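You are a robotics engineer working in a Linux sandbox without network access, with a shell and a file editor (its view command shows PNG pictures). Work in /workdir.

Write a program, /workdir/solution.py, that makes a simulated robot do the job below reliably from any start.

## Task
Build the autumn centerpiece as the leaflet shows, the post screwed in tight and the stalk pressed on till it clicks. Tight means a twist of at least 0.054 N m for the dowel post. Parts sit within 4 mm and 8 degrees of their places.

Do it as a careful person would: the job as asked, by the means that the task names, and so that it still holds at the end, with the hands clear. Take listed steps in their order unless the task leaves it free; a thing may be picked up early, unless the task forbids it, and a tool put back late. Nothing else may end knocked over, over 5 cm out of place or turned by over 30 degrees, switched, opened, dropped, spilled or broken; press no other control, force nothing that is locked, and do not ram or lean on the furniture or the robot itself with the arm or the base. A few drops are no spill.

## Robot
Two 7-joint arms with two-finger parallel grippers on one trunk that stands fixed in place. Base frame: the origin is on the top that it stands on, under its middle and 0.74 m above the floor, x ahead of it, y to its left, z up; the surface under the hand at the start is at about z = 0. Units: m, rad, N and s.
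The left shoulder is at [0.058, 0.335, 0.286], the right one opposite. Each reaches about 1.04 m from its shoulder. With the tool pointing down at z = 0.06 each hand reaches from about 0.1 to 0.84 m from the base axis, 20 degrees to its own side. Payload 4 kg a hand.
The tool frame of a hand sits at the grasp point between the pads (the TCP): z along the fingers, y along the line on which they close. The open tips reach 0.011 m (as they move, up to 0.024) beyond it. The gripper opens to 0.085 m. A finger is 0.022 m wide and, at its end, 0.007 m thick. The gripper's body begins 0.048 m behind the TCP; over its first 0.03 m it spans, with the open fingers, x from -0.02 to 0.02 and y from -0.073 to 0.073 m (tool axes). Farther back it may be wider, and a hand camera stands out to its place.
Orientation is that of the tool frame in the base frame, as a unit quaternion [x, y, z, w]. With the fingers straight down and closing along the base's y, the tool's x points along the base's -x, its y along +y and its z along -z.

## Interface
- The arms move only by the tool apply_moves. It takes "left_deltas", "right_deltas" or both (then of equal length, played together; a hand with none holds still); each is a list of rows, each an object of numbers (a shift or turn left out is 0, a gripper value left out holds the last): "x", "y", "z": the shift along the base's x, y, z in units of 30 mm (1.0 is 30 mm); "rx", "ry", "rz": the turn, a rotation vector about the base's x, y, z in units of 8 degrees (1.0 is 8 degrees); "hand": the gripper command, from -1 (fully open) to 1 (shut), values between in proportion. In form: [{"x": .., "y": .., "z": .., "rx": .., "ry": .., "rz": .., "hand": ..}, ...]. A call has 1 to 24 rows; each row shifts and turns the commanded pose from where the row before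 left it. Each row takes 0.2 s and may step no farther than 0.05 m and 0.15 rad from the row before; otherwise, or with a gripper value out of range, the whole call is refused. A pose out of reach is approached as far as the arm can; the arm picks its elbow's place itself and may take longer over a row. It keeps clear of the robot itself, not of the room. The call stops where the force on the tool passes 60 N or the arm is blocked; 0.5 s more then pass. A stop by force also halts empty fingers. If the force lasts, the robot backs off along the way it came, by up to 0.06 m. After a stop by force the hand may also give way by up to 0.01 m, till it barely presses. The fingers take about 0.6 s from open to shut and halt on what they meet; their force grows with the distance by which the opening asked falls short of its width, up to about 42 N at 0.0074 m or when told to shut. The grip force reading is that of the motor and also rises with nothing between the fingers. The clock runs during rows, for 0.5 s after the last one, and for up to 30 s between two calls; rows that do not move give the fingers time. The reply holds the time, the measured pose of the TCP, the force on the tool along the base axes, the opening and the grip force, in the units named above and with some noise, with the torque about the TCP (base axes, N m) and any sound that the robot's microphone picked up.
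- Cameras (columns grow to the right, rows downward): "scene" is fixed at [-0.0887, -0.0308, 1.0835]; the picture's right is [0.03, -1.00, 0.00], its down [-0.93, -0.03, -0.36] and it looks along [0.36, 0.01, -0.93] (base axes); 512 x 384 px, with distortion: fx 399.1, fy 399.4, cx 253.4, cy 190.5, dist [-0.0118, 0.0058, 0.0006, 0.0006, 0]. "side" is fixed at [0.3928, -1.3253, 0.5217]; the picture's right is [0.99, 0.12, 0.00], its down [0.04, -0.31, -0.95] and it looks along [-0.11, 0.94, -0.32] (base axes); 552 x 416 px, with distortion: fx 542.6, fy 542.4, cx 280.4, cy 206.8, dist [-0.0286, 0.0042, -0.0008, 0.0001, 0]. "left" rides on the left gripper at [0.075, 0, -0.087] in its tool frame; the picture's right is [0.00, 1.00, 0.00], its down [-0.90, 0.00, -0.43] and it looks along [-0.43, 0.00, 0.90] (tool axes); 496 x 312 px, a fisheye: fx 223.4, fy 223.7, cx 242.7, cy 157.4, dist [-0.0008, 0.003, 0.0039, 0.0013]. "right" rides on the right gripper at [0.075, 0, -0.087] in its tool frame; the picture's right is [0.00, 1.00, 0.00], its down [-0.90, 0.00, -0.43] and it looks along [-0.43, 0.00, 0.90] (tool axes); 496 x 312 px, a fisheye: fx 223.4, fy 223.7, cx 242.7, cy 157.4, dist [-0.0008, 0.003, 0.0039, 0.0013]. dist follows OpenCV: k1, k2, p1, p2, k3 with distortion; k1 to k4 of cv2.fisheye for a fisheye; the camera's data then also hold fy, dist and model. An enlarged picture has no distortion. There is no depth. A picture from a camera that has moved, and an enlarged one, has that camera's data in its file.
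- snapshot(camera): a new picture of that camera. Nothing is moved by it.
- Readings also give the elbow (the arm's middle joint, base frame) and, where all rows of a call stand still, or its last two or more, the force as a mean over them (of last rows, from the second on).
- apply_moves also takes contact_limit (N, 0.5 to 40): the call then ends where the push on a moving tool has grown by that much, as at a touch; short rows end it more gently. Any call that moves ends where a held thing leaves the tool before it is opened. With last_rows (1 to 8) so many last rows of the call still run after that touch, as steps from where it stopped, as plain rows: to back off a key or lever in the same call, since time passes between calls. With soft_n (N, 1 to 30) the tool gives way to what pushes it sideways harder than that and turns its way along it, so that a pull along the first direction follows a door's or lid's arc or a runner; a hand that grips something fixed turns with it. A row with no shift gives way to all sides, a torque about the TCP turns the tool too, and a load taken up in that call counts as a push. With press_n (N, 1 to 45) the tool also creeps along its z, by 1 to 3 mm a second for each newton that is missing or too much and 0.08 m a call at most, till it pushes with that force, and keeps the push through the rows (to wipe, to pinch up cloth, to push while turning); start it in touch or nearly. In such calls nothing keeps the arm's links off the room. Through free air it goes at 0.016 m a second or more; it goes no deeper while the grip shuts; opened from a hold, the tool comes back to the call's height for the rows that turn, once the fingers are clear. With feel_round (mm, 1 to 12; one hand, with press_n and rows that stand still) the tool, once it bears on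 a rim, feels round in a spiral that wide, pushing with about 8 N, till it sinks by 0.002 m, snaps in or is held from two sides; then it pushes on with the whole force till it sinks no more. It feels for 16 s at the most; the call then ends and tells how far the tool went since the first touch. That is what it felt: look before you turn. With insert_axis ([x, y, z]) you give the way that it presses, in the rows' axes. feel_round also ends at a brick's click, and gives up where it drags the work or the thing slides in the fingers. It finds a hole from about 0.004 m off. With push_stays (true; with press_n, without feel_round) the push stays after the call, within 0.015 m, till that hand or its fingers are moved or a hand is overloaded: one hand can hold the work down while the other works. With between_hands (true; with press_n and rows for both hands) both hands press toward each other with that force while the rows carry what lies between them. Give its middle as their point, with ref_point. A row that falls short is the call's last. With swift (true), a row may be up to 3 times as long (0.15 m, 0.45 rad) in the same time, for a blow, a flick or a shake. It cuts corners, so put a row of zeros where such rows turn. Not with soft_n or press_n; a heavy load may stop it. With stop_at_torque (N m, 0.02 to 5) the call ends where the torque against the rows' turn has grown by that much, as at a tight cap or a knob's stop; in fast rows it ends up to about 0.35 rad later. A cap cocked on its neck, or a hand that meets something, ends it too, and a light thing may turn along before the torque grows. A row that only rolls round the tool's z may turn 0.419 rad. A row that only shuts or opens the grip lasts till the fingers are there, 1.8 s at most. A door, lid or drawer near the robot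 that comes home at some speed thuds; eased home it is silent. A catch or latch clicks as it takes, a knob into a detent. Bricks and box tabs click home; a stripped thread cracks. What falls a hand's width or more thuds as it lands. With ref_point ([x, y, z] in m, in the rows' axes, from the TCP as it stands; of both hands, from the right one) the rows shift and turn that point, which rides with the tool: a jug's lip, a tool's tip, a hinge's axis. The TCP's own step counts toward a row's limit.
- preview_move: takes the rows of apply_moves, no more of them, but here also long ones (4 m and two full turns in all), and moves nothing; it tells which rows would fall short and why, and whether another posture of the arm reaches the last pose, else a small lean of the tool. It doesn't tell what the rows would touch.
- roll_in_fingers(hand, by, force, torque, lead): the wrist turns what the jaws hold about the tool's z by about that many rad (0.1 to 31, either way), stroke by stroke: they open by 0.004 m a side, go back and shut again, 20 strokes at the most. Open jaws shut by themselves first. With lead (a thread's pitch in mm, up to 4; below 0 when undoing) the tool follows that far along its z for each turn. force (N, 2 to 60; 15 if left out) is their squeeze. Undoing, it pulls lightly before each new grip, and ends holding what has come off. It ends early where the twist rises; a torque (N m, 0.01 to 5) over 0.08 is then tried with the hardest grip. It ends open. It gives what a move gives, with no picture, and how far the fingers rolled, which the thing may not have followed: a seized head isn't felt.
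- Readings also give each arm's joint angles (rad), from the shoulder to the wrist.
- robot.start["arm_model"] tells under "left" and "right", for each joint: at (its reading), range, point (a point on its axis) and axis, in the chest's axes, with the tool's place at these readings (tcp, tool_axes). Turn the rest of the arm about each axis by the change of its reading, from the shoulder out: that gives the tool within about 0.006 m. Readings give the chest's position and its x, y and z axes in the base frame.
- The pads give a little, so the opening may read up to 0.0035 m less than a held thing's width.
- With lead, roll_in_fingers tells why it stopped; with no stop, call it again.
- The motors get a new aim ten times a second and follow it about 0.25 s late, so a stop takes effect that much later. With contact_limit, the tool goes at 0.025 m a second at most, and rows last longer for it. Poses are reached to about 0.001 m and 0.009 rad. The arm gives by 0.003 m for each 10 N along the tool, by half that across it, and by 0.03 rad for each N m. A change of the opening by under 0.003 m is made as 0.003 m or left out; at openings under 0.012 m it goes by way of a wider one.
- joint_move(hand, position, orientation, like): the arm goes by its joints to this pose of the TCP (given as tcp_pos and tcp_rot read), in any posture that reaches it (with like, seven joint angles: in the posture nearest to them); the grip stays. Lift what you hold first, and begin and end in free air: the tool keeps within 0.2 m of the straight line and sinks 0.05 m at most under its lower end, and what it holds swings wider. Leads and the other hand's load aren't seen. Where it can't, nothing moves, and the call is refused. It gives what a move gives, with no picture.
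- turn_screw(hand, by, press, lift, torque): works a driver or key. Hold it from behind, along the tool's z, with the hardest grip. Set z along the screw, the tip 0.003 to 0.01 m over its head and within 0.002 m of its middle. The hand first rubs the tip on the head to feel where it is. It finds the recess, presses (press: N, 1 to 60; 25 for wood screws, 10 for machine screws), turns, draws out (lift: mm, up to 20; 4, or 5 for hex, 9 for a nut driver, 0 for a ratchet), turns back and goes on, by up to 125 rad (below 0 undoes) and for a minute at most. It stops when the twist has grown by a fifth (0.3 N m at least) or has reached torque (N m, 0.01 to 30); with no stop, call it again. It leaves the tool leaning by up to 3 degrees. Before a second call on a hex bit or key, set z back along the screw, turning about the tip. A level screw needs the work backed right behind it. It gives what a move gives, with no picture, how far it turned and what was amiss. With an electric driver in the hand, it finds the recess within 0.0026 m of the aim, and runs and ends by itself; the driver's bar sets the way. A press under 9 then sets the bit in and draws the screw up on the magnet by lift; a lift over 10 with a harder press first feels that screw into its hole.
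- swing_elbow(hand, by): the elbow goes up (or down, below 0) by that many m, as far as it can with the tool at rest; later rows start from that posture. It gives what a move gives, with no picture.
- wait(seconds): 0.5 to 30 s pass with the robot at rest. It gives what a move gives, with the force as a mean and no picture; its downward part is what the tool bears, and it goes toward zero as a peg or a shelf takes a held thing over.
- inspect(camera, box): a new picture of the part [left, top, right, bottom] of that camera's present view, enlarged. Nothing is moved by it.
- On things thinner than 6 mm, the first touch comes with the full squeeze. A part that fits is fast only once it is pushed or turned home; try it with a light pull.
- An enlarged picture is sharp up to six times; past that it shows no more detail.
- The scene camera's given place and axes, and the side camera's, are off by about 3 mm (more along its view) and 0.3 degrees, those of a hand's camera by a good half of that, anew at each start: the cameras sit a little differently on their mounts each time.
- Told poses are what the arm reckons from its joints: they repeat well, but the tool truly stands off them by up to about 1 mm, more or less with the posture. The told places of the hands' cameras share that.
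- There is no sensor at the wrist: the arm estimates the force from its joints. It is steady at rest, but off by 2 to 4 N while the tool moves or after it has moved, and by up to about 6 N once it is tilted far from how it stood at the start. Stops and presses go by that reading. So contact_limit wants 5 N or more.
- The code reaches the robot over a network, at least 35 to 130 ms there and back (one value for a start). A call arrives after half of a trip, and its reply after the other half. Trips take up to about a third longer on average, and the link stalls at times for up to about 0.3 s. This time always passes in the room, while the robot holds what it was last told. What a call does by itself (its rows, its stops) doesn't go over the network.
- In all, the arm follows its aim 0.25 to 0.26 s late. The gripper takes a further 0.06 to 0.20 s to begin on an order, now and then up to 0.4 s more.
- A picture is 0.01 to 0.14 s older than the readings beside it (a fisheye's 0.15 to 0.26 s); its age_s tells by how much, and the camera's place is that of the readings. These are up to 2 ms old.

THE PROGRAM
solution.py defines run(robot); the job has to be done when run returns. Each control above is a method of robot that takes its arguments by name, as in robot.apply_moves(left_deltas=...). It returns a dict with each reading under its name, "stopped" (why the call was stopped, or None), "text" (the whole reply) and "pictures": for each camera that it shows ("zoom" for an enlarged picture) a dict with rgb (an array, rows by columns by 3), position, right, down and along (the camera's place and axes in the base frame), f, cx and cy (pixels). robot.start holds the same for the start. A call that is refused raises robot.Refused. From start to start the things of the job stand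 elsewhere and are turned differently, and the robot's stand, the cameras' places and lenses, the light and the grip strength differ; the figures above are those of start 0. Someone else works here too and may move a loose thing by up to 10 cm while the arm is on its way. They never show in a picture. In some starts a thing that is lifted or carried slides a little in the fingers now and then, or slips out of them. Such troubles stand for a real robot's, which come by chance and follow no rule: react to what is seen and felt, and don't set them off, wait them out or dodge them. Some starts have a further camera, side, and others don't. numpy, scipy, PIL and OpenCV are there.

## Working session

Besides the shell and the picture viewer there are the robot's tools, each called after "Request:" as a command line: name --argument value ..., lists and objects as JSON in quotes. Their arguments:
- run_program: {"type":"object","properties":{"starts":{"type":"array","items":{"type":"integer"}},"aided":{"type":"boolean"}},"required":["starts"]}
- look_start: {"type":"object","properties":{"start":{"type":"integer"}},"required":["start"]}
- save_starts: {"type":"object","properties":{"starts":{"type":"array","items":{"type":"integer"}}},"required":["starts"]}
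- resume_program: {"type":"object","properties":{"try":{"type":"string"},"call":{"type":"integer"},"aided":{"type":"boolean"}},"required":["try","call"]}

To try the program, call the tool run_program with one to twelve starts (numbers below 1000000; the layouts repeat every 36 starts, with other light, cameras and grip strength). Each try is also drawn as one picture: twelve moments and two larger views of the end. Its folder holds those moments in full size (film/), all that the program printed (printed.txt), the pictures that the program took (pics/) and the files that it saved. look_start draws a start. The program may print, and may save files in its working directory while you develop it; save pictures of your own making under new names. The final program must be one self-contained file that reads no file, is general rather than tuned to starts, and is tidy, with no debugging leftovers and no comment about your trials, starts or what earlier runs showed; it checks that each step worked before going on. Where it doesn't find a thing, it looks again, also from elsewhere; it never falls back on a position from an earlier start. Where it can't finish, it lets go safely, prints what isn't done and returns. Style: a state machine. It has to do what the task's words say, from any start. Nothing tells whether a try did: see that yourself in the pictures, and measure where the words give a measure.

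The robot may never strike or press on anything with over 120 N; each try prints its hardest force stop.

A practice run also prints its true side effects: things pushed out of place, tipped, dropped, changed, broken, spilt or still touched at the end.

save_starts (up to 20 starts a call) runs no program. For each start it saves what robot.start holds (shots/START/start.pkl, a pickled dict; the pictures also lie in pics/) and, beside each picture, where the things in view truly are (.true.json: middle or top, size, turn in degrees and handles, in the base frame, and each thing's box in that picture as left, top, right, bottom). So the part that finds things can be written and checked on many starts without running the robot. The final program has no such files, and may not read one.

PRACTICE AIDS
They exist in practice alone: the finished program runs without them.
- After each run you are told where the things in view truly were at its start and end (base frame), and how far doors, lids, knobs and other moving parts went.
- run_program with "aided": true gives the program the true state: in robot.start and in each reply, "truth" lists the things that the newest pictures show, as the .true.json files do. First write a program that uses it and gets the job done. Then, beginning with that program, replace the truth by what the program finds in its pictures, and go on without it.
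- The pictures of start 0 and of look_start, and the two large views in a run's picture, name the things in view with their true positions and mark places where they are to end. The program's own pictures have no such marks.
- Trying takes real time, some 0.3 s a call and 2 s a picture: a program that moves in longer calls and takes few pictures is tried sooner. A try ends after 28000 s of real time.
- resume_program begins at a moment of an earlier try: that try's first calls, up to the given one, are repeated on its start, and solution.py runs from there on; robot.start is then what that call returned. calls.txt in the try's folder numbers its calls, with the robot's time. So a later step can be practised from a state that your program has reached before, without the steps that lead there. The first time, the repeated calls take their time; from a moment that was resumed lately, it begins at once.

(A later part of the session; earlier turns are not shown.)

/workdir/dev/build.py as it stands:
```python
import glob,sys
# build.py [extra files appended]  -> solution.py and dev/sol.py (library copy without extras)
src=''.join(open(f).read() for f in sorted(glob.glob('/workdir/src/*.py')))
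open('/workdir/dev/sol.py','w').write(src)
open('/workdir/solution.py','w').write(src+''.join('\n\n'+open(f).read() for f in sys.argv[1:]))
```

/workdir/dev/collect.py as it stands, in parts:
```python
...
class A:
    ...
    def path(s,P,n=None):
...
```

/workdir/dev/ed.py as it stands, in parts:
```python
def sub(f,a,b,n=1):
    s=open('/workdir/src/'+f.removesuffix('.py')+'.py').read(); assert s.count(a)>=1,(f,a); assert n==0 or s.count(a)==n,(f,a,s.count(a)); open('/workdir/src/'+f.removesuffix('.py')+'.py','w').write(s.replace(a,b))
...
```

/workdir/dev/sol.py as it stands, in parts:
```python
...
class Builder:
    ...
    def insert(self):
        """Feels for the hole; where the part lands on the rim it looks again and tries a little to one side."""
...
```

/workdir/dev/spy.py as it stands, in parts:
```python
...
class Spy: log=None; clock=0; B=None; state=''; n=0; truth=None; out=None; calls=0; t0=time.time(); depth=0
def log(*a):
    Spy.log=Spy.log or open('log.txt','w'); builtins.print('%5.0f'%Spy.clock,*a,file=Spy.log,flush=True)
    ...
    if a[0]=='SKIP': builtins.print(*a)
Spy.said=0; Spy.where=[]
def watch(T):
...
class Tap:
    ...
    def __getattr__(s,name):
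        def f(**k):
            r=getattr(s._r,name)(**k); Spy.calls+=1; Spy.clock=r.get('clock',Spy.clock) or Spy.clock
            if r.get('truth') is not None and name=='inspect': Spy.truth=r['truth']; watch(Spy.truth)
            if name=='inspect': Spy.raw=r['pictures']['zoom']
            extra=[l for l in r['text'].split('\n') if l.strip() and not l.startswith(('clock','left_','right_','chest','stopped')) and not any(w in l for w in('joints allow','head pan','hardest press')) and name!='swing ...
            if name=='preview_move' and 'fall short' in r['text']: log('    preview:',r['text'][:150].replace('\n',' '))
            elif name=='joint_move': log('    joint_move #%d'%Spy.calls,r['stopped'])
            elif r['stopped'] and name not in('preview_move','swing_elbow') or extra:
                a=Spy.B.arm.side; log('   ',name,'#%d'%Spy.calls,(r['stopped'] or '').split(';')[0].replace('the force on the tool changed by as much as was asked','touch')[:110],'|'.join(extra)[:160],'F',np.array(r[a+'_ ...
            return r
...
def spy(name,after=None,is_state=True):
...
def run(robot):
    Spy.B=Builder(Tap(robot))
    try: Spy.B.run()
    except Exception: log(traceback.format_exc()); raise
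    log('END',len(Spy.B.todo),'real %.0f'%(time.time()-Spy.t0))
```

```bash
cd /workdir && cat src/d1_room.py src/d2_find.py
```

```text
# ---------------------------------------------------------------- room for the hand

def fingertip(width):
    """How far the fingertips reach beyond the TCP at an opening."""
    return (24.3 - 57.15 * (1 - np.cos(np.arcsin((width / MM / 2 - 5) / 57.15)))) * MM


def bar(start, end, radius):
    """Balls (x, y, z, radius) along a line."""
    count = int(np.linalg.norm(np.subtract(end, start)) / max(radius, 7)) + 2
    return np.c_[np.linspace(start, end, count), np.full(count, radius)]


@lru_cache(64)
def hand_balls(width, tips_only=False):
    """The gripper with its camera and wrist as balls in the tool frame."""
    y, z = width / MM / 2, fingertip(width) / MM
    knuckle = (55 + 0.18 * y, -63 - 0.56 * y)
    half = [bar((-11, y, z), (11, y, z), 0), bar((-11, y + 7, z), (11, y + 7, z), 0)]
    if tips_only:
        return np.vstack(half + [tip * [1, -1, 1, 1] for tip in half]) * MM
    for x in (-11, 0, 11):
        half += [bar((x, y, z), (x, y, z - 38), 0), bar((x, y + 12.5, z - 6), (x, y + 12.5, z - 40), 0),
                 bar((x * 0.64, y + 7, z - 43), (x * 0.64, y + 25, z - 50), 7),
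                 bar((x * 0.64, y + 25, z - 50), (x * 0.64, *knuckle), 7),
                 bar((x * 1.23, y + 7, z - 43), (x * 1.23, 12.7, -77), 6)]
    half += [bar((0, *knuckle), (0, 30, -90), 12)]
    across = [(0, -60, 8, 12), (0, -78, 22, 20), (-10, -98, 14, 20), (10, -98, 14, 20),   # palm
              (-48, -88, 12, 5), (-37, -88, 12, 5), (-48, -101, 12, 5), (-48, -114, 12, 5),
              (68, -95, 18, 4), (77, -91, 18, 4), (85, -88, 18, 4), (90, -96, 18, 4),     # camera
              (94, -104, 18, 4), (72, -106, 18, 6), (60, -113, 12, 4), (49, -118, 12, 4), (40, -124, 12, 4),
              (47, -152, 36, 10), (67, -152, 36, 10)]
    half += [bar((x, 0, z), (x, reach, z), radius) for x, z, reach, radius in across]
    rim = [(32 * np.cos(a), 32 * np.sin(a), -108, 6) for a in np.linspace(0, np.pi, 13)]
    half = np.vstack(half + [rim])
    wrist = bar((0, 0, -140), (0, 0, -310), 42)
    return np.vstack([half, half[half[:, 1] > 0] * [1, -1, 1, 1], wrist]) * MM


def part_balls(part):
    """A part as balls, in the frame that its pose is given in."""
    kind = part.kind
    if kind.flat:
        reach = kind.radius - kind.width / 4
        local = [(x, y, kind.height / 2, 0.006) for x in np.linspace(-reach, reach, 5)
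                 for y in (-kind.width / 2, kind.width / 2)]
    else:
        heights = np.linspace(0, kind.height, 8)
        local = [(0, 0, z, kind.radius_at(z)) for z in heights]
    local = np.array(local)
    return np.c_[part.pose.out(local[:, :3]), local[:, 3]]


def prism(middle, top, radius=0.0, half=(0.0, 0.0), yaw=0.0):
    """An upright obstacle: a rectangle grown by a radius, solid from its top down."""
    return [middle[0], middle[1], yaw, half[0], half[1], radius, top]


def part_prisms(part):
    kind, pose = part.kind, part.pose
    lean = np.hypot(*pose.axis[:2])
    if kind.flat:
        along = pose.axes[:, 0]
        return [prism(pose.p, part.middle[2] + kind.height / 2 + lean * kind.radius, kind.width / 2,
                      (kind.radius - kind.width / 2, 0), np.arctan2(along[1], along[0]))]
    if lean < 0.1:
        z, r, _ = kind.profile.T
        z = z if pose.axis[2] > 0 else kind.height - z
        foot = part.middle[2] - kind.height / 2
        return [prism(part.middle, foot + z[r >= share * kind.radius].max() + gap, share * kind.radius)
                for share, gap in ((1.0, 0.004), (0.7, 0.002), (0.3, 0.0))]
    edges = np.linspace(0, kind.height, 5)
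    prisms = []
    for low, high in zip(edges, edges[1:]):
        radius = kind.radius_at(np.linspace(low, high, 9)).max()
        middle, flat = pose.out([0, 0, (low + high) / 2]), radius * abs(pose.axis[2])
        top = middle[2] + radius * lean + (high - low) / 2 * abs(pose.axis[2])
        prisms.append(prism(middle, top, flat, ((high - low) / 2 * lean, radius - flat),
                            np.arctan2(pose.axis[1], pose.axis[0])))
    return prisms


def placed_balls(balls, places, axes):
    """Balls of the tool frame at many poses: (pose, ball, 3) and their radii."""
    return places[:, None] + np.einsum('nij,kj->nki', axes, balls[:, :3]), balls[:, 3]


def beside(points, obstacle):
    """Level distance of points from a prism's side."""
    x, y, yaw, half_x, half_y, radius, _ = obstacle
    dx, dy = points[..., 0] - x, points[..., 1] - y
    along = abs(dx * np.cos(yaw) + dy * np.sin(yaw)) - half_x
    across = abs(dy * np.cos(yaw) - dx * np.sin(yaw)) - half_y
    inside = np.minimum(np.maximum(along, across), 0)
    return np.hypot(np.maximum(along, 0), np.maximum(across, 0)) + inside - radius


def clearances(points, radii, prisms):
    """(pose, prism): the gap between the balls of each pose and each prism."""
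    gaps = np.full((len(points), len(prisms)), 0.05)
    lowest = (points[..., 2] - radii).min(0)
    for i, obstacle in enumerate(prisms):
        low = lowest < obstacle[-1] + 0.03
        if low.any():
            side, above = beside(points[:, low], obstacle), points[:, low, 2] - obstacle[-1]
            gap = np.hypot(np.maximum(side, 0), np.maximum(above, 0)) + np.minimum(np.maximum(side, above), 0)
            gaps[:, i] = np.minimum((gap - radii[low]).min(1), 0.05)
    return gaps


# What the trays carry, from their middles.
TRAY_BLOCKS = {
    'left': [(95, 0, POST_BLOCK), (95, 72, CANDLE_BLOCK), (-3, 72, PEG_BLOCK), (-95, 72, PEG_BLOCK), (-5, -39, RISER)],
    'right': [(95, -50, CANDLE_BLOCK), (92, 45, PEG_BLOCK), (-98, 0, PEG_BLOCK), (-98, -75, PEG_BLOCK), (-3, 59, RISER)]}
LEAFLET_SLOPE = 1.8
SHEET = Pose([0, 0, 0], spin([0, -np.arctan(LEAFLET_SLOPE), 0]) @ spin(-np.pi / 2 * UP)) @ Pose([0, LEAFLET.width / 2, 0])


@dataclass
class Room:
    """What the hands have to keep clear of."""
    trays: dict = field(default_factory=dict)     # side: pose of its middle
    plank: Pose = None
    leaflet: Pose = None                          # of the middle of its front edge
    loose: list = field(default_factory=list)
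    built: list = field(default_factory=list)
    mirages: list = field(default_factory=list)   # sightings that a closer look did not bear out

    @property
    def shelf_y(self):
        """Of the edge of the shelf on the left wall."""
        return self.trays['left'].p[1] + 0.31

    def parking(self, arm):
        """Where an idle hand waits: out on its own side, high above the table."""
        return Pose([0.33, self.trays[arm.side].p[1] + 0.15 * arm.sign, 0.27], tool_axes(arm.sign * 90 * DEG))

    def boards(self):
        return [Part(TRAY, tray) for tray in self.trays.values()] + [Part(PLANK, self.plank)] * (self.plank is not None)

    def blocks(self):
        return [Part(kind, tray @ Pose([x * MM, y * MM, TRAY.height]))
                for side, tray in self.trays.items() for x, y, kind in TRAY_BLOCKS[side]]

    def furniture(self):
        prisms = [prism((0, 0), 0, 5.0), prism((0, 0), 0.09, 0.055), prism((0.04, 0), 0.11, 0, (0.04, 0.033)),
                  prism((0.059, 0.335), 0.28, 0.05), prism((0.059, -0.335), 0.28, 0.05)]
        for part in self.boards() + self.blocks():
            half = part.kind.outline.max(0)
            corner = half[1] - part.kind.outline[0, 1]
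            top = part.pose.p[2] + part.kind.height
            prisms.append(prism(part.pose.p, top, corner, half - corner, yaw_of(part.pose.axes)))
        if 'left' in self.trays:
            x, y, _ = self.trays['left'].p
            prisms.append(prism((x + 0.095, y + 0.27), 0.115, 0.02, (0.165, 0.105)))      # basket
            prisms.append(prism((x + 0.48, 0), 1.0, 0, (0.1, 2.0)))                        # wall
        if self.leaflet is not None:
            steps = np.array([0, 4, 9, 17, 27, 40, 55, 73, 93, 116, 145]) * MM
            prisms += [prism(self.leaflet.out([0.1 + front, 0, 0]), 0.003 + LEAFLET_SLOPE * back, 0,
                             (0.1, LEAFLET.radius + 0.002), yaw_of(self.leaflet.axes))
                       for front, back in zip(steps, steps[1:])]
        return prisms

    def obstacles(self, without=None):
        prisms = self.furniture()
        for part in self.loose + self.built:
            if part is not without:
                prisms += part_prisms(part)
        return np.array(prisms)

    def floor(self, points):
        """The height of the table, tray, riser or plank at one point or many."""
        heights = [part.kind.height * (abs(part.pose.into(points)[..., :2]) < part.kind.outline.max(0)).all(-1)
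                   for part in self.boards()]
        heights += [riser.p[2] * (np.linalg.norm((points - riser.p)[..., :2], axis=-1) < 0.015)
                    for riser in self.risers()]
        return np.max(heights, axis=0)

    def gap_under(self, part):
        """How far a part floats over the floor, or sinks into it. The boards' edges aren't known exactly."""
        points = part.pose.out(part.kind.skin)
        floors = np.array([self.floor(points + nudge) for nudge in 0.004 * heading(np.arange(4) * np.pi / 2)])
        return max((points[:, 2] - floors.max(0)).min(), (floors.min(0) - points[:, 2]).max(), 0.0)

    def risers(self):
        """The poses in which a leaf lies on a tray's riser."""
        return [block.pose @ Pose(RISER.height * UP, spin(np.pi / 2 * UP))
                for block in self.blocks() if block.kind is RISER]

    def sockets(self, kind):
        """The poses in which a long part stands in a tray's block, or the post loose in the plank."""
        block_kind = {POST: POST_BLOCK, CANDLE: CANDLE_BLOCK}.get(kind)
        poses = [block.pose for block in self.blocks() if block.kind is block_kind]
        return poses + [self.plank @ Pose(np.r_[HOLES['post'][:2], 24] * MM)] * (kind is POST)

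    def hidden(self, eye, point):
        """Whether tall furniture stands between the eye and a point, or over it."""
        line = np.linspace(point, eye, 40)
        return any(((beside(line, obstacle) < 0) & (line[:, 2] < obstacle[-1])).any()
                   for obstacle in self.furniture() if obstacle[-1] > PLANK.height + 0.002)

    def blockers(self, kind, point):
        """What may hide a part of a kind at a point; a loose part at the very point is taken for the same thing."""
        loose = [part for part in self.loose if np.linalg.norm(part.pose.out(part.kind.bulk) - point) > 0.022]
        return [part for part in self.blocks() + [Part(PLANK, self.plank)] + self.built + loose
                if part.kind is not kind and np.linalg.norm(part.middle - point) < part.kind.size + kind.size + 0.06]

    def in_view(self, part, picture):
        """The share of a part that a picture should show."""
        eye, body = picture.camera.p, part.pose.out(part.kind.body)
        shown = picture.shows(body)
        for other in self.blockers(part.kind, part.pose.out(part.kind.bulk)):
            shown &= ~other.covers(eye, body)
        return shown.mean() * (not self.hidden(eye, part.middle))

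    def move_plank(self, pose):
        """The plank has shifted, and with it what is built on it."""
        pose = Pose([*pose.p[:2], 0], spin(yaw_of(pose.axes) * UP))
        for part in self.built:
            part.pose = pose @ self.plank.inverse() @ part.pose
        self.plank = pose

    def rise(self, balls, places, axes, margin):
        """For each pose, how far the balls must rise (or may sink, below 0) to pass over everything by a margin."""
        points, radii = placed_balls(balls, places, axes)
        rise = np.full(len(points), -1.0)
        for obstacle in self.obstacles():
            if obstacle[-1] < 0.27:
                near = beside(points, obstacle) < radii + margin
                rise = np.maximum(rise, np.where(near, obstacle[-1] + margin + radii - points[..., 2], -1).max(1))
        return rise


# ---------------------------------------------------------------- finding things

SEEN = 0.85             # the least score of a fit that counts as a sighting
SOCKET_CREDIT = 0.15    # for a long part that stands in its block
TRAY_WOOD = (0.47, -0.01, 5.2)      # its warmth, tint and lightness
GRID = 0.004
TABLE_X, TABLE_Y = np.arange(0.0, 0.6, GRID), np.arange(-0.7, 0.62, GRID)


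def pad_edges(hand, opening):
    """The edges of the two finger pads that the hand's camera sees."""
    y, z = opening / MM / 2, fingertip(opening) / MM
    lines = [((11, 1.6, -33), (11, 1.6, -5)), ((11, 6.8, -33), (11, 6.8, -5)), ((-11, 0.15, -35), (-11, 0.15, -5)),
             ((11, 2.5, -1.7), (11, 6, -1.7)), ((11, 2.5, -36.1), (11, 6, -36.1)), ((-7, 0, 0), (7, 0, 0))]
    pieces = []
    for line in lines:
        for side in (1, -1):
            start, end = hand.out((np.array(line) + [0, y, z]) * [1, side, 1] * MM)
            pieces.append(make_edges(np.linspace(start, end, 12), unit(end - start), hand.axes[:, 0], 0.0001, False))
    return joined(pieces)


def find_board(kind, pictures, yaws, where=True):
    """A rough pose of a plank or tray: where its outline has its colour inside and not outside."""
    xs, ys = np.meshgrid(TABLE_X, TABLE_Y, indexing='ij')
    chance = colour_at(np.dstack([xs, ys, np.full_like(xs, kind.height)]), kind.colours, pictures)
    chance = np.nan_to_num(chance - 0.4).astype(np.float32)
    span = GRID * np.arange(-52, 53)
    offsets = np.dstack(np.meshgrid(span, span, indexing='ij'))
    best = (-np.inf, None)
    for yaw in yaws:
        side = beside(offsets, prism((0, 0), 0, 0, kind.outline.max(0), yaw))
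        template = np.where(side < -0.025, 0.3, np.where(side < 0, 1.0, -1.0 * (side < 0.025)))
        match = np.where(where, cv2.filter2D(chance, -1, template, borderType=cv2.BORDER_CONSTANT), -np.inf)
        if match.max() > best[0]:
            best = (match.max(), Pose([xs.flat[match.argmax()], ys.flat[match.argmax()], 0], spin(yaw * UP)))
    return best[1]


def find_tray(side, pictures):
    rough = find_board(TRAY, pictures, [0.0], TABLE_Y > 0 if side == 'left' else TABLE_Y < 0)
    return fit_part(TRAY, rough, freedom((5, 5, 0), (0, 0, 1.2)), pictures)


def colour_cast(tray, pictures):
    """By how much a tray's wood looks other than it should in the pictures of one camera."""
    spread = np.random.default_rng(0).uniform([-0.13, -0.1, TRAY.height], [0.13, 0.1, TRAY.height], (400, 3))
    points, looks = tray.out(spread), []
    for picture in pictures:
        shown = sample(picture.looks() + picture.cast, picture.project(points)[None] / 2)[0]
        looks += list(shown[picture.shows(points)])
    return np.r_[np.median(looks, 0)[:3] - TRAY_WOOD, 0] * [0.6, 1, 0.7, 0] if looks else 0.0


def find_plank(pictures):
    """Both ways round are tried; the holes tell them apart."""
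    rough = find_board(PLANK, pictures, np.arange(0, 180, 4) * DEG)
    rough = fit_part(PLANK, rough, freedom((5, 5, 0), (0, 0, 2)), pictures).pose
    fits = [fit_part(PLANK, rough @ Pose([0, 0, 0], spin(yaw * UP)), freedom((1, 1, 0), (0, 0, 0.3)), pictures)
            for yaw in (0.0, np.pi)]
    return max(fits, key=lambda found: found.support)


def find_leaflet(room, pictures):
    """The leaflet leans back from behind the trays."""
    x = np.mean([tray.p[0] for tray in room.trays.values()]) + 0.16
    zs, ys = np.meshgrid(np.arange(0.01, 0.16, GRID), TABLE_Y, indexing='ij')
    chance = np.nan_to_num(colour_at(np.dstack([x + zs / LEAFLET_SLOPE, ys, zs]), LEAFLET.colours, pictures) - 0.25)
    y = TABLE_Y[ndimage.uniform_filter1d(chance.sum(0), int(2 * LEAFLET.radius / GRID), mode='constant').argmax()]
    rough = Pose([x, y, 0])
    found = fit_part(LEAFLET, rough @ SHEET, freedom((10, 8, 0), (0, 0, 2)), pictures, rough.p)
    return found.pose @ SHEET.inverse() if found.support > 0.6 else rough


@dataclass
class Spot:
    """A patch of a kind's colour and size in a picture."""
    strength: float
    picture: Picture
    pixel: np.ndarray

    def at(self, room, height):
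        """The point that it shows, so high over the table or whatever lies there."""
        floor = room.floor(self.picture.at_height(self.pixel, height + TRAY.height / 2))
        return self.picture.at_height(self.pixel, height + floor)

    def shows(self, part):
        eye = self.picture.camera.p
        return part.covers(eye, self.picture.at_height(self.pixel[None], 0.0))[0]


def patches(kind, picture):
    """A small map that peaks on patches of the kind's colour and size, its scale to the picture, and that size."""
    zoom = 400 / picture.scale(picture.focus)
    chance = cv2.resize(picture.colour(kind.colours), None, fx=zoom, fy=zoom, interpolation=cv2.INTER_AREA)
    blur = 400 * np.sqrt(kind.body.var(0).sum() / 3) * 1.4
    return cv2.GaussianBlur(chance, (0, 0), blur) - cv2.GaussianBlur(chance, (0, 0), 2 * blur), zoom, blur


def spots(kind, pictures, room):
    """Where the kind may be, the likeliest place first."""
    found = []
    for picture in pictures if kind.colours else ():
        patch, zoom, blur = patches(kind, picture)
        for row, column in np.argwhere((patch > 0.08) & (patch == ndimage.maximum_filter(patch, 7))):
            pixel = (np.array([column, row]) + 0.5) / zoom - 0.5
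            inset = min(*pixel, *(picture.size - pixel)) * zoom / (2.5 * blur)
            found.append(Spot(patch[row, column] * min(inset, 1), picture, pixel))
    kept = []
    for spot in sorted(found, key=lambda spot: -spot.strength):
        point = spot.at(room, kind.bulk[2])
        on_table = -0.06 < point[0] < 0.66 and abs(point[1]) < 0.75
        printed = kind.bulk[2] < 0.025 and spot.shows(Part(LEAFLET, room.leaflet @ SHEET))
        if on_table and not printed and spot.picture.shows(point) and not room.hidden(spot.picture.camera.p, point):
            if all(np.linalg.norm(point - other.at(room, kind.bulk[2])) > 0.025 for other in kept):
                kept.append(spot)
    return kept


def resting_freedom(kind, pose, shift=3.5):
    """The motions that a fit may make from a guess of how a part rests."""
    turn = (2, 2, 12) if kind.flat else (3, 3, 0) if abs(pose.axis[2]) > 0.99 else (16, 10, 0)
    return np.c_[freedom((shift, shift, shift)), freedom(turn=turn, axes=pose.axes)]


def resting_poses(kind, spot, room, raised):
    """The ways in which the kind may rest at a spot; at a known height it may also lean on something."""
    for lean in kind.rests if raised is None or kind.flat else kind.rests + (40 * DEG, 145 * DEG):
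        for yaw in range(0, 180, 30) if kind.flat else [0] if np.sin(lean) < 0.1 else range(0, 360, 45):
            axes = spin(yaw * DEG * UP) @ spin([0, lean, 0])
            bulk = spot.at(room, kind.depth_under(lean)) if raised is None else raised
            yield Pose(bulk - axes @ kind.bulk, axes)


def triangulated(kind, spot, pictures):
    """The point on the line of sight to a spot where the other pictures show a like spot."""
    line = spot.picture.at_height(spot.pixel, np.arange(0.0, 0.17, 0.001)[:, None])
    shown = 0
    for picture in pictures:
        patch, zoom, _ = patches(kind, picture)
        shown += sample(patch, (picture.project(line)[None] + 0.5) * zoom - 0.5)[0] * picture.shows(line)
    return line[shown.argmax()]


def best_views(kind, point, pictures):
    """The pictures that show most of the kind's colour round a point."""
    fills = np.array([fill_of(Part(kind, Pose(point - kind.bulk)), [picture]) for picture in pictures])
    return [pictures[i] for i in np.argsort(-fills)[:3] if fills[i] >= 0.6 * fills.max()]


def likelihood(found):
    """Parts mostly stand quite upright, and seldom on their heads."""
    return found.score + 0.1 * found.pose.axis[2] + 0.04 * (abs(found.pose.axis[2]) > np.cos(1.5 * DEG))


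def fit_resting(kind, pose, motions, pictures, room, effort=1.0):
    """A fit that counts for less where nothing would bear the part."""
    found = fit_part(kind, pose, motions, pictures, blockers=room.blockers(kind, pose.out(kind.bulk)), effort=effort)
    found.support -= np.interp(room.gap_under(Part(kind, found.pose)), (0.003, 0.008), (0, 0.15))
    if kind is POST:
        found.fill = 0.45 * fill_of(Part(replace(POST, colours=('pale', 'cream')), found.pose), pictures)
    return found


def best_fit(kind, guesses, pictures, room, shift=3.5):
    """Tries the guesses roughly, and the best of them well."""
    rough = [fit_resting(kind, pose, resting_freedom(kind, pose, shift), pictures, room, 0.4) for pose in guesses]
    poses = [found.pose for found in sorted(rough, key=likelihood)[-3:]]
    fits = [fit_resting(kind, pose, 0.6 * resting_freedom(kind, pose), pictures, room) for pose in poses]
    for pose in [pose for pose in poses if abs(pose.axis[2]) > 0.97][-1:]:
        axes = leaning(pose.axis * np.sign(pose.axis[2])).T @ pose.axes
        level = Pose(pose.out(kind.bulk) - axes @ kind.bulk, axes)
        fits.append(fit_resting(kind, level, freedom((2, 2, 2), (0.5, 0.5, 4 * kind.flat)), pictures, room))
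    return max(fits, key=likelihood)


def fit_at(kind, spot, pictures, room, stereo):
    """The pose that best explains a spot."""
    raised = triangulated(kind, spot, pictures) if stereo else None
    views = pictures if stereo else best_views(kind, spot.at(room, kind.bulk[2]), pictures)
    return best_fit(kind, resting_poses(kind, spot, room, raised), views, room)


def fit_in_socket(kind, socket, pictures, room):
    views = [picture for picture in pictures if picture.shows(socket.out(kind.bulk))]
    found = fit_part(kind, socket, freedom((2.5, 2.5, 1), (1.2, 1.2, 0)), views, socket.p, room.blockers(kind, socket.p))
    found.support += SOCKET_CREDIT
    return found


def light_bars(picture, room, count):
    """Where a picture shows a light bar of the post's size on the table: the pixels of its ends, likeliest first."""
    grid = 0.002
    xs, ys = np.meshgrid(*(np.arange(-0.3, 0.3, grid) + middle for middle in picture.focus[:2]), indexing='ij')
    points = np.dstack([xs, ys, np.full_like(xs, 0.018)])
    light = cv2.GaussianBlur(picture.tones[..., 2], (0, 0), 0.4 * grid * picture.scale(picture.focus))
    light, shown = sample(light, picture.project(points)), picture.shows(points)
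    yaws, span, matches = np.arange(0, 180, 3) * DEG, grid * np.arange(-48, 49), []
    for yaw in yaws:
        along = abs(np.add.outer(span * np.cos(yaw), span * np.sin(yaw)))
        across = np.add.outer(-span * np.sin(yaw), span * np.cos(yaw))
        aside = 0.0055 / grid * np.array([-np.sin(yaw), np.cos(yaw)])
        flanks = [ndimage.shift(light, step * aside, order=1, mode='nearest') for step in (1, -1, 1.4, -1.4)]
        ridge = np.clip(light - np.maximum(np.minimum(*flanks[::2]), np.minimum(*flanks[1::2])), -0.1, 0.25) * shown
        template = np.maximum(1 - abs(across) / grid, 0) * np.where(along < 0.06, 1, -1.0 * (0.075 < along))
        matches.append(cv2.filter2D(ridge, -1, template.astype(np.float32), borderType=cv2.BORDER_CONSTANT))
    match, bars = np.max(matches, 0), []
    peaks = np.argwhere((match > 4) & (match == ndimage.maximum_filter(match, 21)))
    for row, column in sorted(peaks, key=lambda peak: -match[tuple(peak)]):
        middle, along = points[row, column], heading(yaws[np.argmax([one[row, column] for one in matches])])
        if len(bars) < count and not room.hidden(picture.camera.p, middle):
            bars.append(picture.project(middle + np.outer([-0.064, 0.064], along)))
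    return bars


def lying_poses(ends, picture, room):
    """The lowest pose, either way round, in which the post shows with its ends at these pixels."""
    heights = np.arange(POST.radius, 0.08, 0.002)[:, None]
    first, second = (picture.at_height(end, heights) for end in ends)
    lines = np.linspace(first[:, None], second[None], 25)
    clear = (lines[..., 2] - room.floor(lines) > POST.radius - 0.0021).all(0)
    line = lines.reshape(25, -1, 3)[:, np.where(clear, lines[12, ..., 2], np.inf).argmin()]
    return [Pose(line[12] - way * POST.bulk[2], leaning(way)) for way in unit([line[0] - line[-1], line[-1] - line[0]])]


def sightings(kind, pictures, room, count, stereo=False):
    """Fits for the likeliest places of a kind in the pictures, best first."""
    fits = [fit_in_socket(kind, socket, pictures, room) for socket in room.sockets(kind)
            if any(picture.shows(socket.out(kind.bulk)) for picture in pictures)]
    if kind is POST and all(found.score < SEEN for found in fits):
        fits += [best_fit(POST, [guess], pictures if stereo else [picture], room, 5) for picture in pictures
                 for ends in light_bars(picture, room, count) for guess in lying_poses(ends, picture, room)]
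    places = [spot for spot in spots(kind, pictures, room) if not any(spot.shows(part) for part in room.built)]
    fits += [fit_at(kind, spot, pictures, room, stereo) for spot in places[:count]]
    return sorted((found for found in fits if found.score > SEEN), key=lambda found: -found.score)


def fit_held(kind, guess, view, level, upright, turn, effort=1.5):
    """A fit of a part in the fingers, which may have slid by so many millimetres and turned by so many degrees."""
    motions = np.c_[freedom((level, 0.5, upright), axes=spin(yaw_of(view.tool.axes) * UP)),
                    freedom(turn=(turn, turn, turn * kind.flat), axes=guess.axes)]
    pivot = view.tool.out([0, 0, fingertip(view.opening) - kind.grip_depth])
    return fit_part(kind, guess, motions, [view], pivot, effort=effort)


def find_held(kind, guess, view, anew):
    """The farther a held part seems to have moved, the better it has to show. A new load may lie any way round."""
    fits = [(fit_held(kind, guess.raised(rise), view, *sizes), handicap) for rise, *sizes, handicap in (
        (0, 0.8, 0.8, 1.5, 0), (-0.003, 0.8, 1.5, 1.5, 0.06), (0, 3, 3, 6, 0.1), (0, 8, 8, 15, 0.18))]
    if anew:
        turns = [view.tool.axes @ [aside, about, 0] * DEG for about in range(-150, 210, 30) for aside in (-20, 20)]
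        guesses = [moved(guess, guess.out(kind.bulk), np.r_[0, 0, 0, turn]) for turn in turns]
        rough = max((fit_held(kind, pose, view, 4, 4, 12, 0.4) for pose in guesses), key=lambda found: found.score)
        fits.append((fit_held(kind, rough.pose, view, 2, 2, 5), 0.18))
    return max(fits, key=lambda pair: pair[0].score - pair[1])[0]


def overlap(part, other, within=0.022):
    return np.linalg.norm(part.pose.out(part.kind.bulk) - other.pose.out(other.kind.bulk)) < within


def news(kind, pictures, room, count):
    """The sightings of a kind at places where nothing is known to lie that explains the pictures as well."""
    alike = [other for other in room.loose + room.mirages if other.kind is kind]
    for found in sightings(kind, pictures, room, count):
        part = Part(kind, found.pose)
        if not any(overlap(part, other) for other in room.built + alike):
            rivals = (best_fit(other.kind, [other.pose], pictures, room) for other in room.loose if overlap(part, other))
            if all(rival.score < found.score - 0.1 for rival in rivals):
                yield found.score, part


def take_stock(wanted, pictures, room):
    """Adds the wanted kinds that the pictures show to the room's loose parts, explaining as many places as it can."""
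    fits = [pair for kind in dict.fromkeys(wanted) for pair in news(kind, pictures, room, wanted.count(kind) + 2)]
    places = []
    for score, part in sorted(fits, key=lambda pair: -pair[0]):
        place = next((place for place in places if any(overlap(part, other) for _, other in place.values())), None)
        if place is None:
            places.append({part.kind: (score, part)})
        else:
            place.setdefault(part.kind, (score, part))
    worth = np.reshape([[place[kind][0] - 0.7 if kind in place else 0 for place in places] for kind in wanted],
                       (len(wanted), len(places)))
    for row, column in zip(*linear_sum_assignment(worth, maximize=True)):
        if worth[row, column] > 0:
            part = places[column][wanted[row]][1]
            room.mirages += [other for other in room.loose if overlap(part, other)]
            room.loose = [other for other in room.loose if not overlap(part, other)] + [part]
```

```bash
cd /workdir && cat src/c_vision.py; cat dev/sum.py dev/st.py dev/drop.py dev/ends.py
```

```text
# ---------------------------------------------------------------- pictures

def behind_fingers(eye, points, opening):
    """Whether the gripper is in the line of sight to these points. All in the tool frame."""
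    y, z = opening / 2, fingertip(opening)
    way = np.where(abs(points - eye) < 1e-9, 1e-9, points - eye)
    boxes = [((-0.02, -0.075, -0.2), (0.02, 0.075, z - 0.062))]
    for side in (1, -1):
        boxes += [((-0.0115, side * (y + 0.0004), z - 0.04), (0.0115, side * (y + 0.013), z + 0.0005)),
                  ((-0.02, side * (y + 0.003), z - 0.065), (0.02, side * (y + 0.03), z - 0.036))]
    hidden = np.zeros(way.shape[:-1], bool)
    for corner, opposite in boxes:
        first, second = (corner - eye) / way, (opposite - eye) / way
        enter, leave = np.minimum(first, second).max(-1), np.maximum(first, second).min(-1)
        hidden |= (enter < leave) & (enter < 1) & (leave > 0)
    return hidden


class Picture:
    """An enlarged, undistorted picture of a hand's camera."""

    def __init__(self, data, camera, tool, opening, focus, load=None, cast=0.0):
        self.camera, self.tool, self.opening, self.focus, self.load = camera, tool, opening, focus, load
        self.f, self.centre = data['f'], np.array([data['cx'], data['cy']])
        self.size = np.array(data['rgb'].shape[1::-1])
        red, green, blue = cv2.split(np.log(cv2.GaussianBlur(data['rgb'].astype(np.float32), (0, 0), 0.8) + 8))
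        self.tones = np.dstack([2.2 * (red - green), 1.5 * (blue - green), green])
        self.cast, self.shares = cast, None

    def recast(self, cast):
        self.cast, self.shares = cast, None

    def project(self, points):
        local = self.camera.into(points)
        return self.f * local[..., :2] / np.maximum(local[..., 2:], 0.01) + self.centre

    def rays(self, pixels):
        flat = (np.asarray(pixels) - self.centre) / self.f
        return unit(np.concatenate([flat, np.ones_like(flat[..., :1])], -1) @ self.camera.axes.T)

    def at_height(self, pixels, z):
        rays = self.rays(pixels)
        return self.camera.p + rays * (z - self.camera.p[2]) / np.minimum(rays[..., 2:], -0.02)

    def scale(self, points):
        """Pixels to the metre there."""
        return self.f / np.maximum(self.camera.into(points)[..., 2], 0.01)

    def shows(self, points, border=0):
        pixels = self.project(points)
        within = ((pixels > border) & (pixels < self.size - 1 - border)).all(-1)
        return within & ~behind_fingers(self.tool.into(self.camera.p), self.tool.into(points), self.opening)

    def looks(self):
        """At half size: warmth, tint, lightness and roughness, less the camera's cast."""
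        redness, blueness, green = cv2.split(self.tones / np.float32([2.2, 1.5, 1]))
        light = green + redness / 2
        zoom = 1000 / self.scale(self.focus)
        coarse = cv2.resize(cv2.GaussianBlur(light, (0, 0), 0.4 / zoom), None, fx=zoom, fy=zoom)
        rough = cv2.GaussianBlur(np.sqrt(np.maximum(cv2.cornerMinEigenVal(coarse, 7), 0)), (0, 0), 1.0)
        maps = 0.55 * redness - 0.83 * blueness, 0.83 * redness + 0.55 * blueness, light, np.log(rough + 0.01)
        return np.dstack([cv2.resize(one, self.size // 2, interpolation=cv2.INTER_AREA) for one in maps]) - self.cast

    def colour(self, names):
        """For each pixel, the chance that it has one of these colours."""
        if self.shares is None:
            self.shares = colour_shares(self.looks().astype(np.float32))
            self.shares['glare'] = cv2.resize(np.clip((self.tones[..., 2] - 5.53) / 0.03, 0, 1), self.size // 2)
        return cv2.resize(np.minimum(sum(self.shares[name] for name in names), 1), self.size)


def sample(image, pixels):
    pixels = np.asarray(pixels, np.float32)
    return cv2.remap(image, pixels[..., 0], pixels[..., 1], cv2.INTER_LINEAR, borderMode=cv2.BORDER_REPLICATE)


def colour_at(points, colours, pictures):
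    """The chance that the points have one of the colours; not a number where no picture shows them."""
    points = points.reshape(-1, *points.shape[-2:])
    seen = np.array([picture.shows(points) for picture in pictures])
    values = np.array([sample(picture.colour(colours), picture.project(points)) for picture in pictures])
    return (values * seen).sum(0) / np.where(seen.any(0), seen.sum(0), np.nan)


# ---------------------------------------------------------------- the edges that a thing should show

@dataclass
class Edges:
    points: np.ndarray
    along: np.ndarray       # direction of the edge
    outward: np.ndarray     # away from the thing's own colour
    slack: np.ndarray       # how far the real edge may stray
    outer: np.ndarray       # whether it borders on the background
    dark: np.ndarray        # whether it runs round a dark hole

    def only(self, keep):
        return Edges(*(values[keep] for values in vars(self).values()))


def make_edges(points, along, outward, slack, outer, dark=False):
    return Edges(points, np.broadcast_to(along, points.shape), np.broadcast_to(outward, points.shape),
                 *(np.broadcast_to(value, len(points)) for value in (slack, outer, dark)))


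def joined(pieces):
    return Edges(*(np.concatenate(values) for values in zip(*(vars(piece).values() for piece in pieces))))


def circle(centre, radius, spacing, slack, outer, dark=False):
    out = heading(np.linspace(0, 2 * np.pi, max(10, int(2 * np.pi * radius / spacing)), endpoint=False))
    return make_edges(centre + radius * out, np.cross(UP, out), out, slack, outer, dark)


def rim_edges(kind, eye, spacing):
    """The rims of the holes in the face that is turned to the eye."""
    pieces = []
    for x, y, z, radius in kind.rims:
        face, sign = (kind.height, 1) if z > kind.height / 2 else (0.0, -1)
        if sign * (eye[2] - face) > 0.15 * np.linalg.norm(eye - [x, y, face]):
            rim = circle([x, y, z], radius, min(spacing, 0.0012), 0.0002, False, radius < 0.007 < kind.height)
            crossing = rim.points + (eye - rim.points) * ((face - z) / (eye[2] - z))
            pieces.append(rim.only(np.linalg.norm(crossing[:, :2] - [x, y], axis=1) < radius + abs(face - z) + 1e-6))
    return pieces


def flat_edges(kind, eye, spacing):
    corners = np.vstack([kind.outline, kind.outline[:1]])
    run = np.r_[0, np.cumsum(np.linalg.norm(np.diff(corners, axis=0), axis=1))]
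    stops = np.arange(spacing / 2, run[-1], spacing)

    def walk(by):
        return np.stack([np.interp(by % run[-1], run, corners[:, i]) for i in (0, 1)] + [0 * by], -1)
    foot, along = walk(stops), unit(walk(stops + 0.001) - walk(stops - 0.001))
    outward = np.cross(along, UP)
    side_seen = ((eye - foot) * outward).sum(1) > 0
    near, far = (foot + kind.height * UP, foot) if eye[2] > kind.height / 2 else (foot, foot + kind.height * UP)
    return [make_edges(near, along, outward, kind.profile[0, 2], ~side_seen),
            make_edges(far, along, outward, kind.profile[0, 2], True).only(side_seen)]


def turned_edges(kind, eye, spacing):
    """Where the surface of a turned part bends away from the eye, as far as the part doesn't hide it."""
    z, r, slack = kind.profile.T
    dz, dr = np.diff(np.r_[0, z, z[-1]]), np.diff(np.r_[0, r, 0])
    faces = unit(np.c_[dz, -dr])                        # their normals: away from the axis, along it
    reach, azimuth = max(np.hypot(eye[0], eye[1]), 1e-6), np.arctan2(eye[1], eye[0])
    pieces = []
    for i in range(len(z)):
        step = min(spacing, kind.peg / 20) if z[i] <= kind.peg > 0 else spacing
        if faces[i, 0] * faces[i + 1, 1] > faces[i, 1] * faces[i + 1, 0]:
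            ring = circle([0, 0, z[i]], r[i], step, slack[i], True)
            normals = [ring.outward * face[0] + UP * face[1] for face in faces[i:i + 2]]
            seen = [((eye - ring.points) * normal).sum(1) > 0 for normal in normals]
            sight = unit(eye - ring.points)
            normal = normals[0] + normals[1]
            ring.outward = normal - sight * (normal * sight).sum(1, keepdims=True)
            ring.outer = seen[0] != seen[1]
            crease = faces[i] @ faces[i + 1] < 0.8 and r[i] > 0.0035 and slack[i] < 0.0003
            pieces.append(ring.only(ring.outer | (seen[0] & crease)))
        if i and faces[i, 0] > 0.05:
            cosine = (r[i] - faces[i, 1] / faces[i, 0] * (eye[2] - z[i])) / reach
            count = int(round(np.hypot(dz[i], dr[i]) * reach / np.linalg.norm(eye - z[i] * UP) / step))
            share = ((np.arange(count) + 0.5) / max(count, 1))[:, None]
            for side in (1, -1) if abs(cosine) < 1 else ():
                out = heading(np.array(azimuth + side * np.arccos(cosine)))
                flank = dr[i] * out + dz[i] * UP
                pieces.append(make_edges(r[i - 1] * out + z[i - 1] * UP + share * flank, unit(flank),
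                                         faces[i, 0] * out + faces[i, 1] * UP, max(slack[i - 1], slack[i]), True))
    edges = joined(pieces)
    steps = np.geomspace(0.0008, 2 * kind.size, 28)
    line = edges.points[:, None] + np.r_[steps, -steps][:, None] * unit(eye - edges.points)[:, None]
    inside = np.hypot(line[..., 0], line[..., 1]) < kind.radius_at(line[..., 2]) - 0.0002
    on_peg = (edges.points[:, 2] <= kind.peg) & (kind.peg > 0)
    edges.outer = edges.outer & ~inside[:, len(steps):].any(1) & ~on_peg
    return [edges.only(~inside[:, :len(steps)].any(1) & (edges.outer | (edges.slack < 0.0005)))]


def edges_of(kind, pose, picture, blockers=()):
    eye = pose.into(picture.camera.p)
    spacing = max(3 / picture.scale(pose.p), min(kind.size, 0.05) / 22)
    edges = joined((flat_edges if kind.flat else turned_edges)(kind, eye, spacing) + rim_edges(kind, eye, spacing))
    edges.points, edges.along, edges.outward = pose.out(edges.points), *([edges.along, edges.outward] @ pose.axes.T)
    edges = edges.only(picture.shows(edges.points, 3))
    for blocker in [*blockers, picture.load] if picture.load and picture.load.kind is not kind else blockers:
        edges = edges.only(~blocker.covers(picture.camera.p, edges.points))
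    return edges


# ---------------------------------------------------------------- fitting poses to pictures

CHANCE_REWARD = 0.35    # what a line earns on a busy picture by luck


def freedom(shift=(0, 0, 0), turn=(0, 0, 0), axes=np.eye(3)):
    """The motions that a fit may make: columns of (shift, turn) along the given axes, as large as they are likely."""
    sizes = np.r_[np.multiply(shift, MM), np.multiply(turn, DEG)]
    return (np.kron(np.eye(2), axes) * sizes)[:, sizes > 0]


def moved(pose, pivot, motion):
    turn = spin(motion[3:])
    return Pose(pivot + motion[:3] + turn @ (pose.p - pivot), turn @ pose.axes)


class Probes:
    """Short lines across the expected edges, with what the picture shows along each of them."""

    def __init__(self, picture, edges, colours, pivot, motions, doubt):
        pixels = picture.project(edges.points)

        def flow(shift):
            return (picture.project(edges.points + 1e-4 * shift) - pixels) / 1e-4
        along = unit(flow(edges.along))
        across = along[:, ::-1] * [1, -1]
        across *= np.where((flow(edges.outward) * across).sum(1) < 0, -1, 1)[:, None]
        self.scale, self.outer, self.count = picture.scale(edges.points), edges.outer, len(pixels)
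        self.slack = np.hypot(edges.slack * self.scale, 0.8)
        gains = [(flow(motion[:3] + np.cross(motion[3:], edges.points - pivot)) * across).sum(1)
                 for motion in motions.T]
        self.gains = np.stack(gains + [0.6 * edges.slack * self.scale * edges.outer], -1)   # the last: its size
        if self.count == 0:
            return
        self.half = int(min(90, (3 * np.linalg.norm(self.gains @ doubt, axis=1) + 3 * self.slack).max() + 8))
        lines = pixels[:, None] + np.arange(-self.half, self.half + 1)[:, None] * across[:, None]
        tones = sum(sample(picture.tones, lines + side * along[:, None]) for side in (-1.5, 0, 1.5)) / 3
        step = np.linalg.norm(ndimage.correlate1d(tones, [-0.5, -0.5, 0, 0.5, 0.5], axis=1, mode='nearest'), axis=2)
        crest = (step / (ndimage.maximum_filter1d(step, 7, axis=1) + 1e-6)) ** 8
        crest /= np.maximum(ndimage.uniform_filter1d(crest, 5, axis=1) * 5, 1)
        self.edge = crest * step ** 2 / (step ** 2 + 0.1 ** 2)
        self.contrast = np.tanh(-2 * self.fall(tones[..., 2])) * edges.dark[:, None]
        if colours:
            self.contrast += self.fall(sample(picture.colour(colours), lines)) * edges.outer[:, None]
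        self.edge *= np.where((edges.outer & bool(colours) | edges.dark)[:, None], 0.75 + 0.25 * self.contrast, 1)

    def fall(self, values):
        """By how much the values along each line are higher just inside than just outside."""
        span = int(max(3, 0.0025 * np.median(self.scale)))
        total = np.pad(np.cumsum(values, 1), ((0, 0), (span, span)), mode='edge')
        fall = (2 * total[:, span:-span] - total[:, :-2 * span] - total[:, 2 * span:]) / span
        fall[:, :span] = fall[:, -span:] = 0
        return fall

    def table(self, blur):
        """The reward for each line at each offset, for edges that may be off by this many pixels."""
        width = np.hypot(self.slack, blur)[:, None]
        length = self.edge.shape[1]
        spread = np.exp(-2 * (np.pi * width * np.fft.rfftfreq(length + 40)) ** 2)
        near = np.fft.irfft(np.fft.rfft(self.edge, length + 40) * spread, length + 40)[:, :length] * width * 2.5
        return np.tanh(1.3 * near) + 0.6 * np.maximum(self.contrast, -0.3)

    def rewards(self, table, trials):
        """(trial, line): the reward after each trial motion."""
        offsets = np.clip(trials @ self.gains.T + self.half, 0, 2 * self.half - 1e-3)
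        first = offsets.astype(int)
        share, first = offsets - first, first + np.arange(self.count) * table.shape[1]
        return table.take(first) * (1 - share) + table.take(first + 1) * share


@dataclass
class Fit:
    pose: Pose
    support: float      # how well the pictures show the expected edges, about 0 to 1
    weakest: float      # the same for the picture that shows them worst
    fill: float = 0.0   # the share of it that has the expected colour

    @property
    def score(self):
        return self.support + 0.6 * self.fill


def fit(edges_for, colours, pose, pivot, motions, pictures, effort=1.0):
    """The pose near the given one whose edges the pictures show best, by a narrowing random search."""
    random = np.random.default_rng(0)
    count, trials = motions.shape[1] + 1, int(400 * effort)
    state, doubt = np.zeros(count), np.eye(count)
    for narrowest in (0.25, 0.06, 0.0) if effort >= 1 else (0.2, 0.0):
        now, base = moved(pose, pivot, motions @ state[:-1]), np.r_[state[:-1], 0]
        probes = [Probes(picture, edges_for(now, picture), colours, pivot + motions[:3] @ state[:-1], motions, doubt)
                  for picture in pictures]
        probes = [probe for probe in probes if probe.count >= 8]
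        if not probes:
            return Fit(pose, 0.0, 0.0)
        for round_number in range(5):
            tried = state + random.standard_normal((trials, count)) @ doubt.T
            tried[0] = state
            worth = -0.5 * (tried ** 2).sum(1)
            for probe in probes:
                table = probe.table(0.35 * np.linalg.norm(probe.gains @ doubt, axis=1))
                worth += probe.rewards(table, tried - base).sum(1) * min(0.5, 70 / probe.count)
            best = tried[np.argsort(-worth)[:trials // 12]]
            if narrowest == 0 and round_number == 4:
                best = best[:8]
            state = best[:len(best) // 2].mean(0)
            scatter = (best - state).T @ (best - state) / len(best)
            doubt = np.linalg.cholesky(0.8 * scatter + 0.2 * doubt @ doubt.T * 0.5 + 1e-8 * np.eye(count))
        doubt = np.linalg.cholesky(doubt @ doubt.T + narrowest ** 2 * np.eye(count))
    gains = np.array([(probe.rewards(probe.table(0.0), (state - base)[None]) - CHANCE_REWARD).sum() for probe in probes])
    lines = np.array([max(probe.outer.sum(), 0.6 * probe.count) for probe in probes])
    return Fit(moved(pose, pivot, motions @ state[:-1]), CHANCE_REWARD + gains.sum() / lines.sum(),
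               CHANCE_REWARD + (gains / lines).min())


def fit_part(kind, pose, motions, pictures, pivot=None, blockers=(), effort=1.0):
    pivot = pose.out(kind.bulk) if pivot is None else pivot
    found = fit(lambda now, picture: edges_of(kind, now, picture, blockers), kind.colours, pose, pivot, motions,
                pictures, effort)
    found.fill = fill_of(Part(kind, found.pose), pictures)
    return found


def fill_of(part, pictures):
    """The share of a part's body that has its colour in the pictures."""
    if not part.kind.colours:
        return 0.5
    chances = colour_at(part.pose.out(part.kind.body), part.kind.colours, pictures)
    return float(np.nansum(chances) / max(np.isfinite(chances).sum(), chances.size / 2))
# compact summary of the logs of a run: python3 dev/sum.py 018 [starts]
import sys,glob,re,itertools
dirs=sorted(glob.glob(f'/workdir/runs/{sys.argv[1]}_start*'),key=lambda d:int(d.split('start')[-1]))
for d in dirs:
    s=d.split('start')[-1]
    import os
    if not os.path.exists(d+"/log.txt"): print("#",s,"no log"); continue
    if len(sys.argv)>2 and s not in sys.argv[2].split(','): continue
    step=''; ev={}; end=''
    for l in open(d+'/log.txt'):
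        t=l[6:].strip()
        if t.startswith('=='): step=t[3:].split(' #')[0].replace(' at post','').replace(' pumpkin',''); step=step.split(' at ')[-1] if ' at ' in step and not step.startswith(('candle','post')) else step.replace('at holder ','')
        elif t.startswith('!!!') and 'not done' not in t:
            m=re.sub(r'the (large |small |orange |lilac |cream |red |yellow |pink )?(post|leaf|pumpkin|stalk|cone|holder|dahlia|candle) ','',t[4:]); m=re.sub(r'stopped in row \d+ \(\w+ hand\): ','',m); m=re.sub(r'the \w+ arm was stopped on its way','STOP',m)
            ev.setdefault(step,[]).append(m.replace('the force on the tool changed by as much as was asked','touch').split(';')[0][:44])
        elif t.startswith('~~'): ev.setdefault(step,[]).append('~'+t[9:].split(' [')[0].split(' ')[-1])
        elif t.startswith(('END','Traceback')): end=l.strip()[:40]
    print('#',s,end)
    for k,v in ev.items():
        c={}
        for m in v: c[m]=c.get(m,0)+1
        print('   ',k,'|','; '.join(m+(' x%d'%n if n>1 else '') for m,n in c.items()))
# python3 dev/st.py 022_start4 'cone right' [maxlines] : the log of one step
import sys
n=int(sys.argv[3]) if len(sys.argv)>3 else 60; skip=int(sys.argv[4]) if len(sys.argv)>4 else 0
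on=False; out=[]
for l in open(f'/workdir/runs/{sys.argv[1]}/log.txt'):
    t=l[6:].strip()
    if t.startswith('=='): on=sys.argv[2] in t
    if on: out.append(' '.join(l.split())[:170].replace('the force on the tool changed by as much as was asked','touch'))
print('\n'.join(out[skip:skip+n]))
# practice-only: drops parts in mid-carry
class Drop: chance=0.0; kinds=(); pending=False; rng=None; done=set(); only=None
_travel=Arm.travel
def travel(s,end,room,opening=None):
    B=Spy.B
    if s.load is not None and Spy.state=='carry' and B.step.name not in Drop.done:
        Drop.done.add(B.step.name)
        Drop.rng=Drop.rng or np.random.default_rng(int(abs(room.plank.p[1])*1e7))
        if Drop.rng.random()<Drop.chance or s.load.kind in Drop.kinds:
            P=s.route(s.aim,end,room); k=max(2,int(Drop.rng.uniform(0.15,1)*len(P)))
            s.play(P[:k-1]); s.play(P[k-1:k+1],0.085); s.set_fingers(0); log('    DROPPED at',s.pose.p*1000)
            raise Trouble('dropped on purpose')
    return _travel(s,end,room,opening)
Arm.travel=travel
_init=Builder.__init__
def init(s,robot):
    _init(s,robot)
    if Drop.only: s.todo=[STEPS[i] for i in Drop.only]
Builder.__init__=init
# leaves' turn against the plank through a run
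import sys; sys.path.insert(0,'dev')
from rv import *
for d in sorted(glob.glob(f'runs/{sys.argv[1]}_start*')):
    if not os.path.exists(d+'/rec.pkl'): continue
    pl=None; seq={'large wooden leaf':[],'small wooden leaf':[]}
    for v in records(d):
        if v['type']!='pic' or not v['truth']: continue
        for t in v['truth']:
            if t['name']=='centerpiece plank': pl=t
        for t in v['truth']:
            if t['name'] in seq and pl and any(k==NAMES[t['name']].name for k,_ in v['built']):
                e=int((t['yaw']-pl['yaw']+90)%180-90); q=seq[t['name']]
                if not q or abs(q[-1][0]-e)>1: q.append((e,v['step'].split(' ')[0]+':'+v['state'][:5]))
    print(d[-7:],*[' '.join('%d@%s'%x for x in q[:6])+' |' for q in seq.values()])
```

```bash
cd /workdir && python3 - <<'E'
import sys; sys.path.insert(0,'dev')
from ed import *
sub('dev/spy.py',"            r=getattr(s._r,name)(**k);","            if time.time()-Spy.t0>Spy.cap: raise TimeUp()\n            r=getattr(s._r,name)(**k);")
sub('dev/spy.py',"Spy.said=0;","class TimeUp(Exception): pass\nSpy.cap=3900\nSpy.said=0;")
sub('dev/spy.py',"    except Exception: log(traceback","    except TimeUp: log('!!! time is up')\n    except Exception: log(traceback")
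sub('dev/spy.py',"TRIES=4\n","TRIES=6\n")
E
cat dev/ed.py; grep -n "TimeUp\|TRIES" dev/spy.py; python3 dev/build.py dev/spy.py && python3 -c "import solution" && df -h /workdir | tail -1 && du -sh runs
```

```text
def sub(f,a,b,n=1):
    s=open('/workdir/src/'+f.removesuffix('.py')+'.py').read(); assert s.count(a)>=1,(f,a); assert n==0 or s.count(a)==n,(f,a,s.count(a)); open('/workdir/src/'+f.removesuffix('.py')+'.py','w').write(s.replace(a,b))
def between(f,a,b,new):
    """replaces from a up to (not including) b"""
    s=open('/workdir/src/'+f.removesuffix('.py')+'.py').read(); i=s.index(a); j=s.index(b,i+1) if b else len(s); open('/workdir/src/'+f.removesuffix('.py')+'.py','w').write(s[:i]+new+s[j:])
90:TRIES=4
/dev/vda        252G  5.8G   76G   8% /
4.2G	runsTraceback (most recent call last):
  File "<stdin>", line 3, in <module>
  File "/workdir/dev/ed.py", line 2, in sub
    s=open('/workdir/src/'+f.removesuffix('.py')+'.py').read(); assert s.count(a)>=1,(f,a); assert n==0 or s.count(a)==n,(f,a,s.count(a)); open('/workdir/src/'+f.removesuffix('.py')+'.py','w').write(s.replace(a,b))
      ~~~~^^^^^^^^^^^^^^^^^^^^^^^^^^^^^^^^^^^^^^^^^^^^^
FileNotFoundError: [Errno 2] No such file or directory: '/workdir/src/dev/spy.py'
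```

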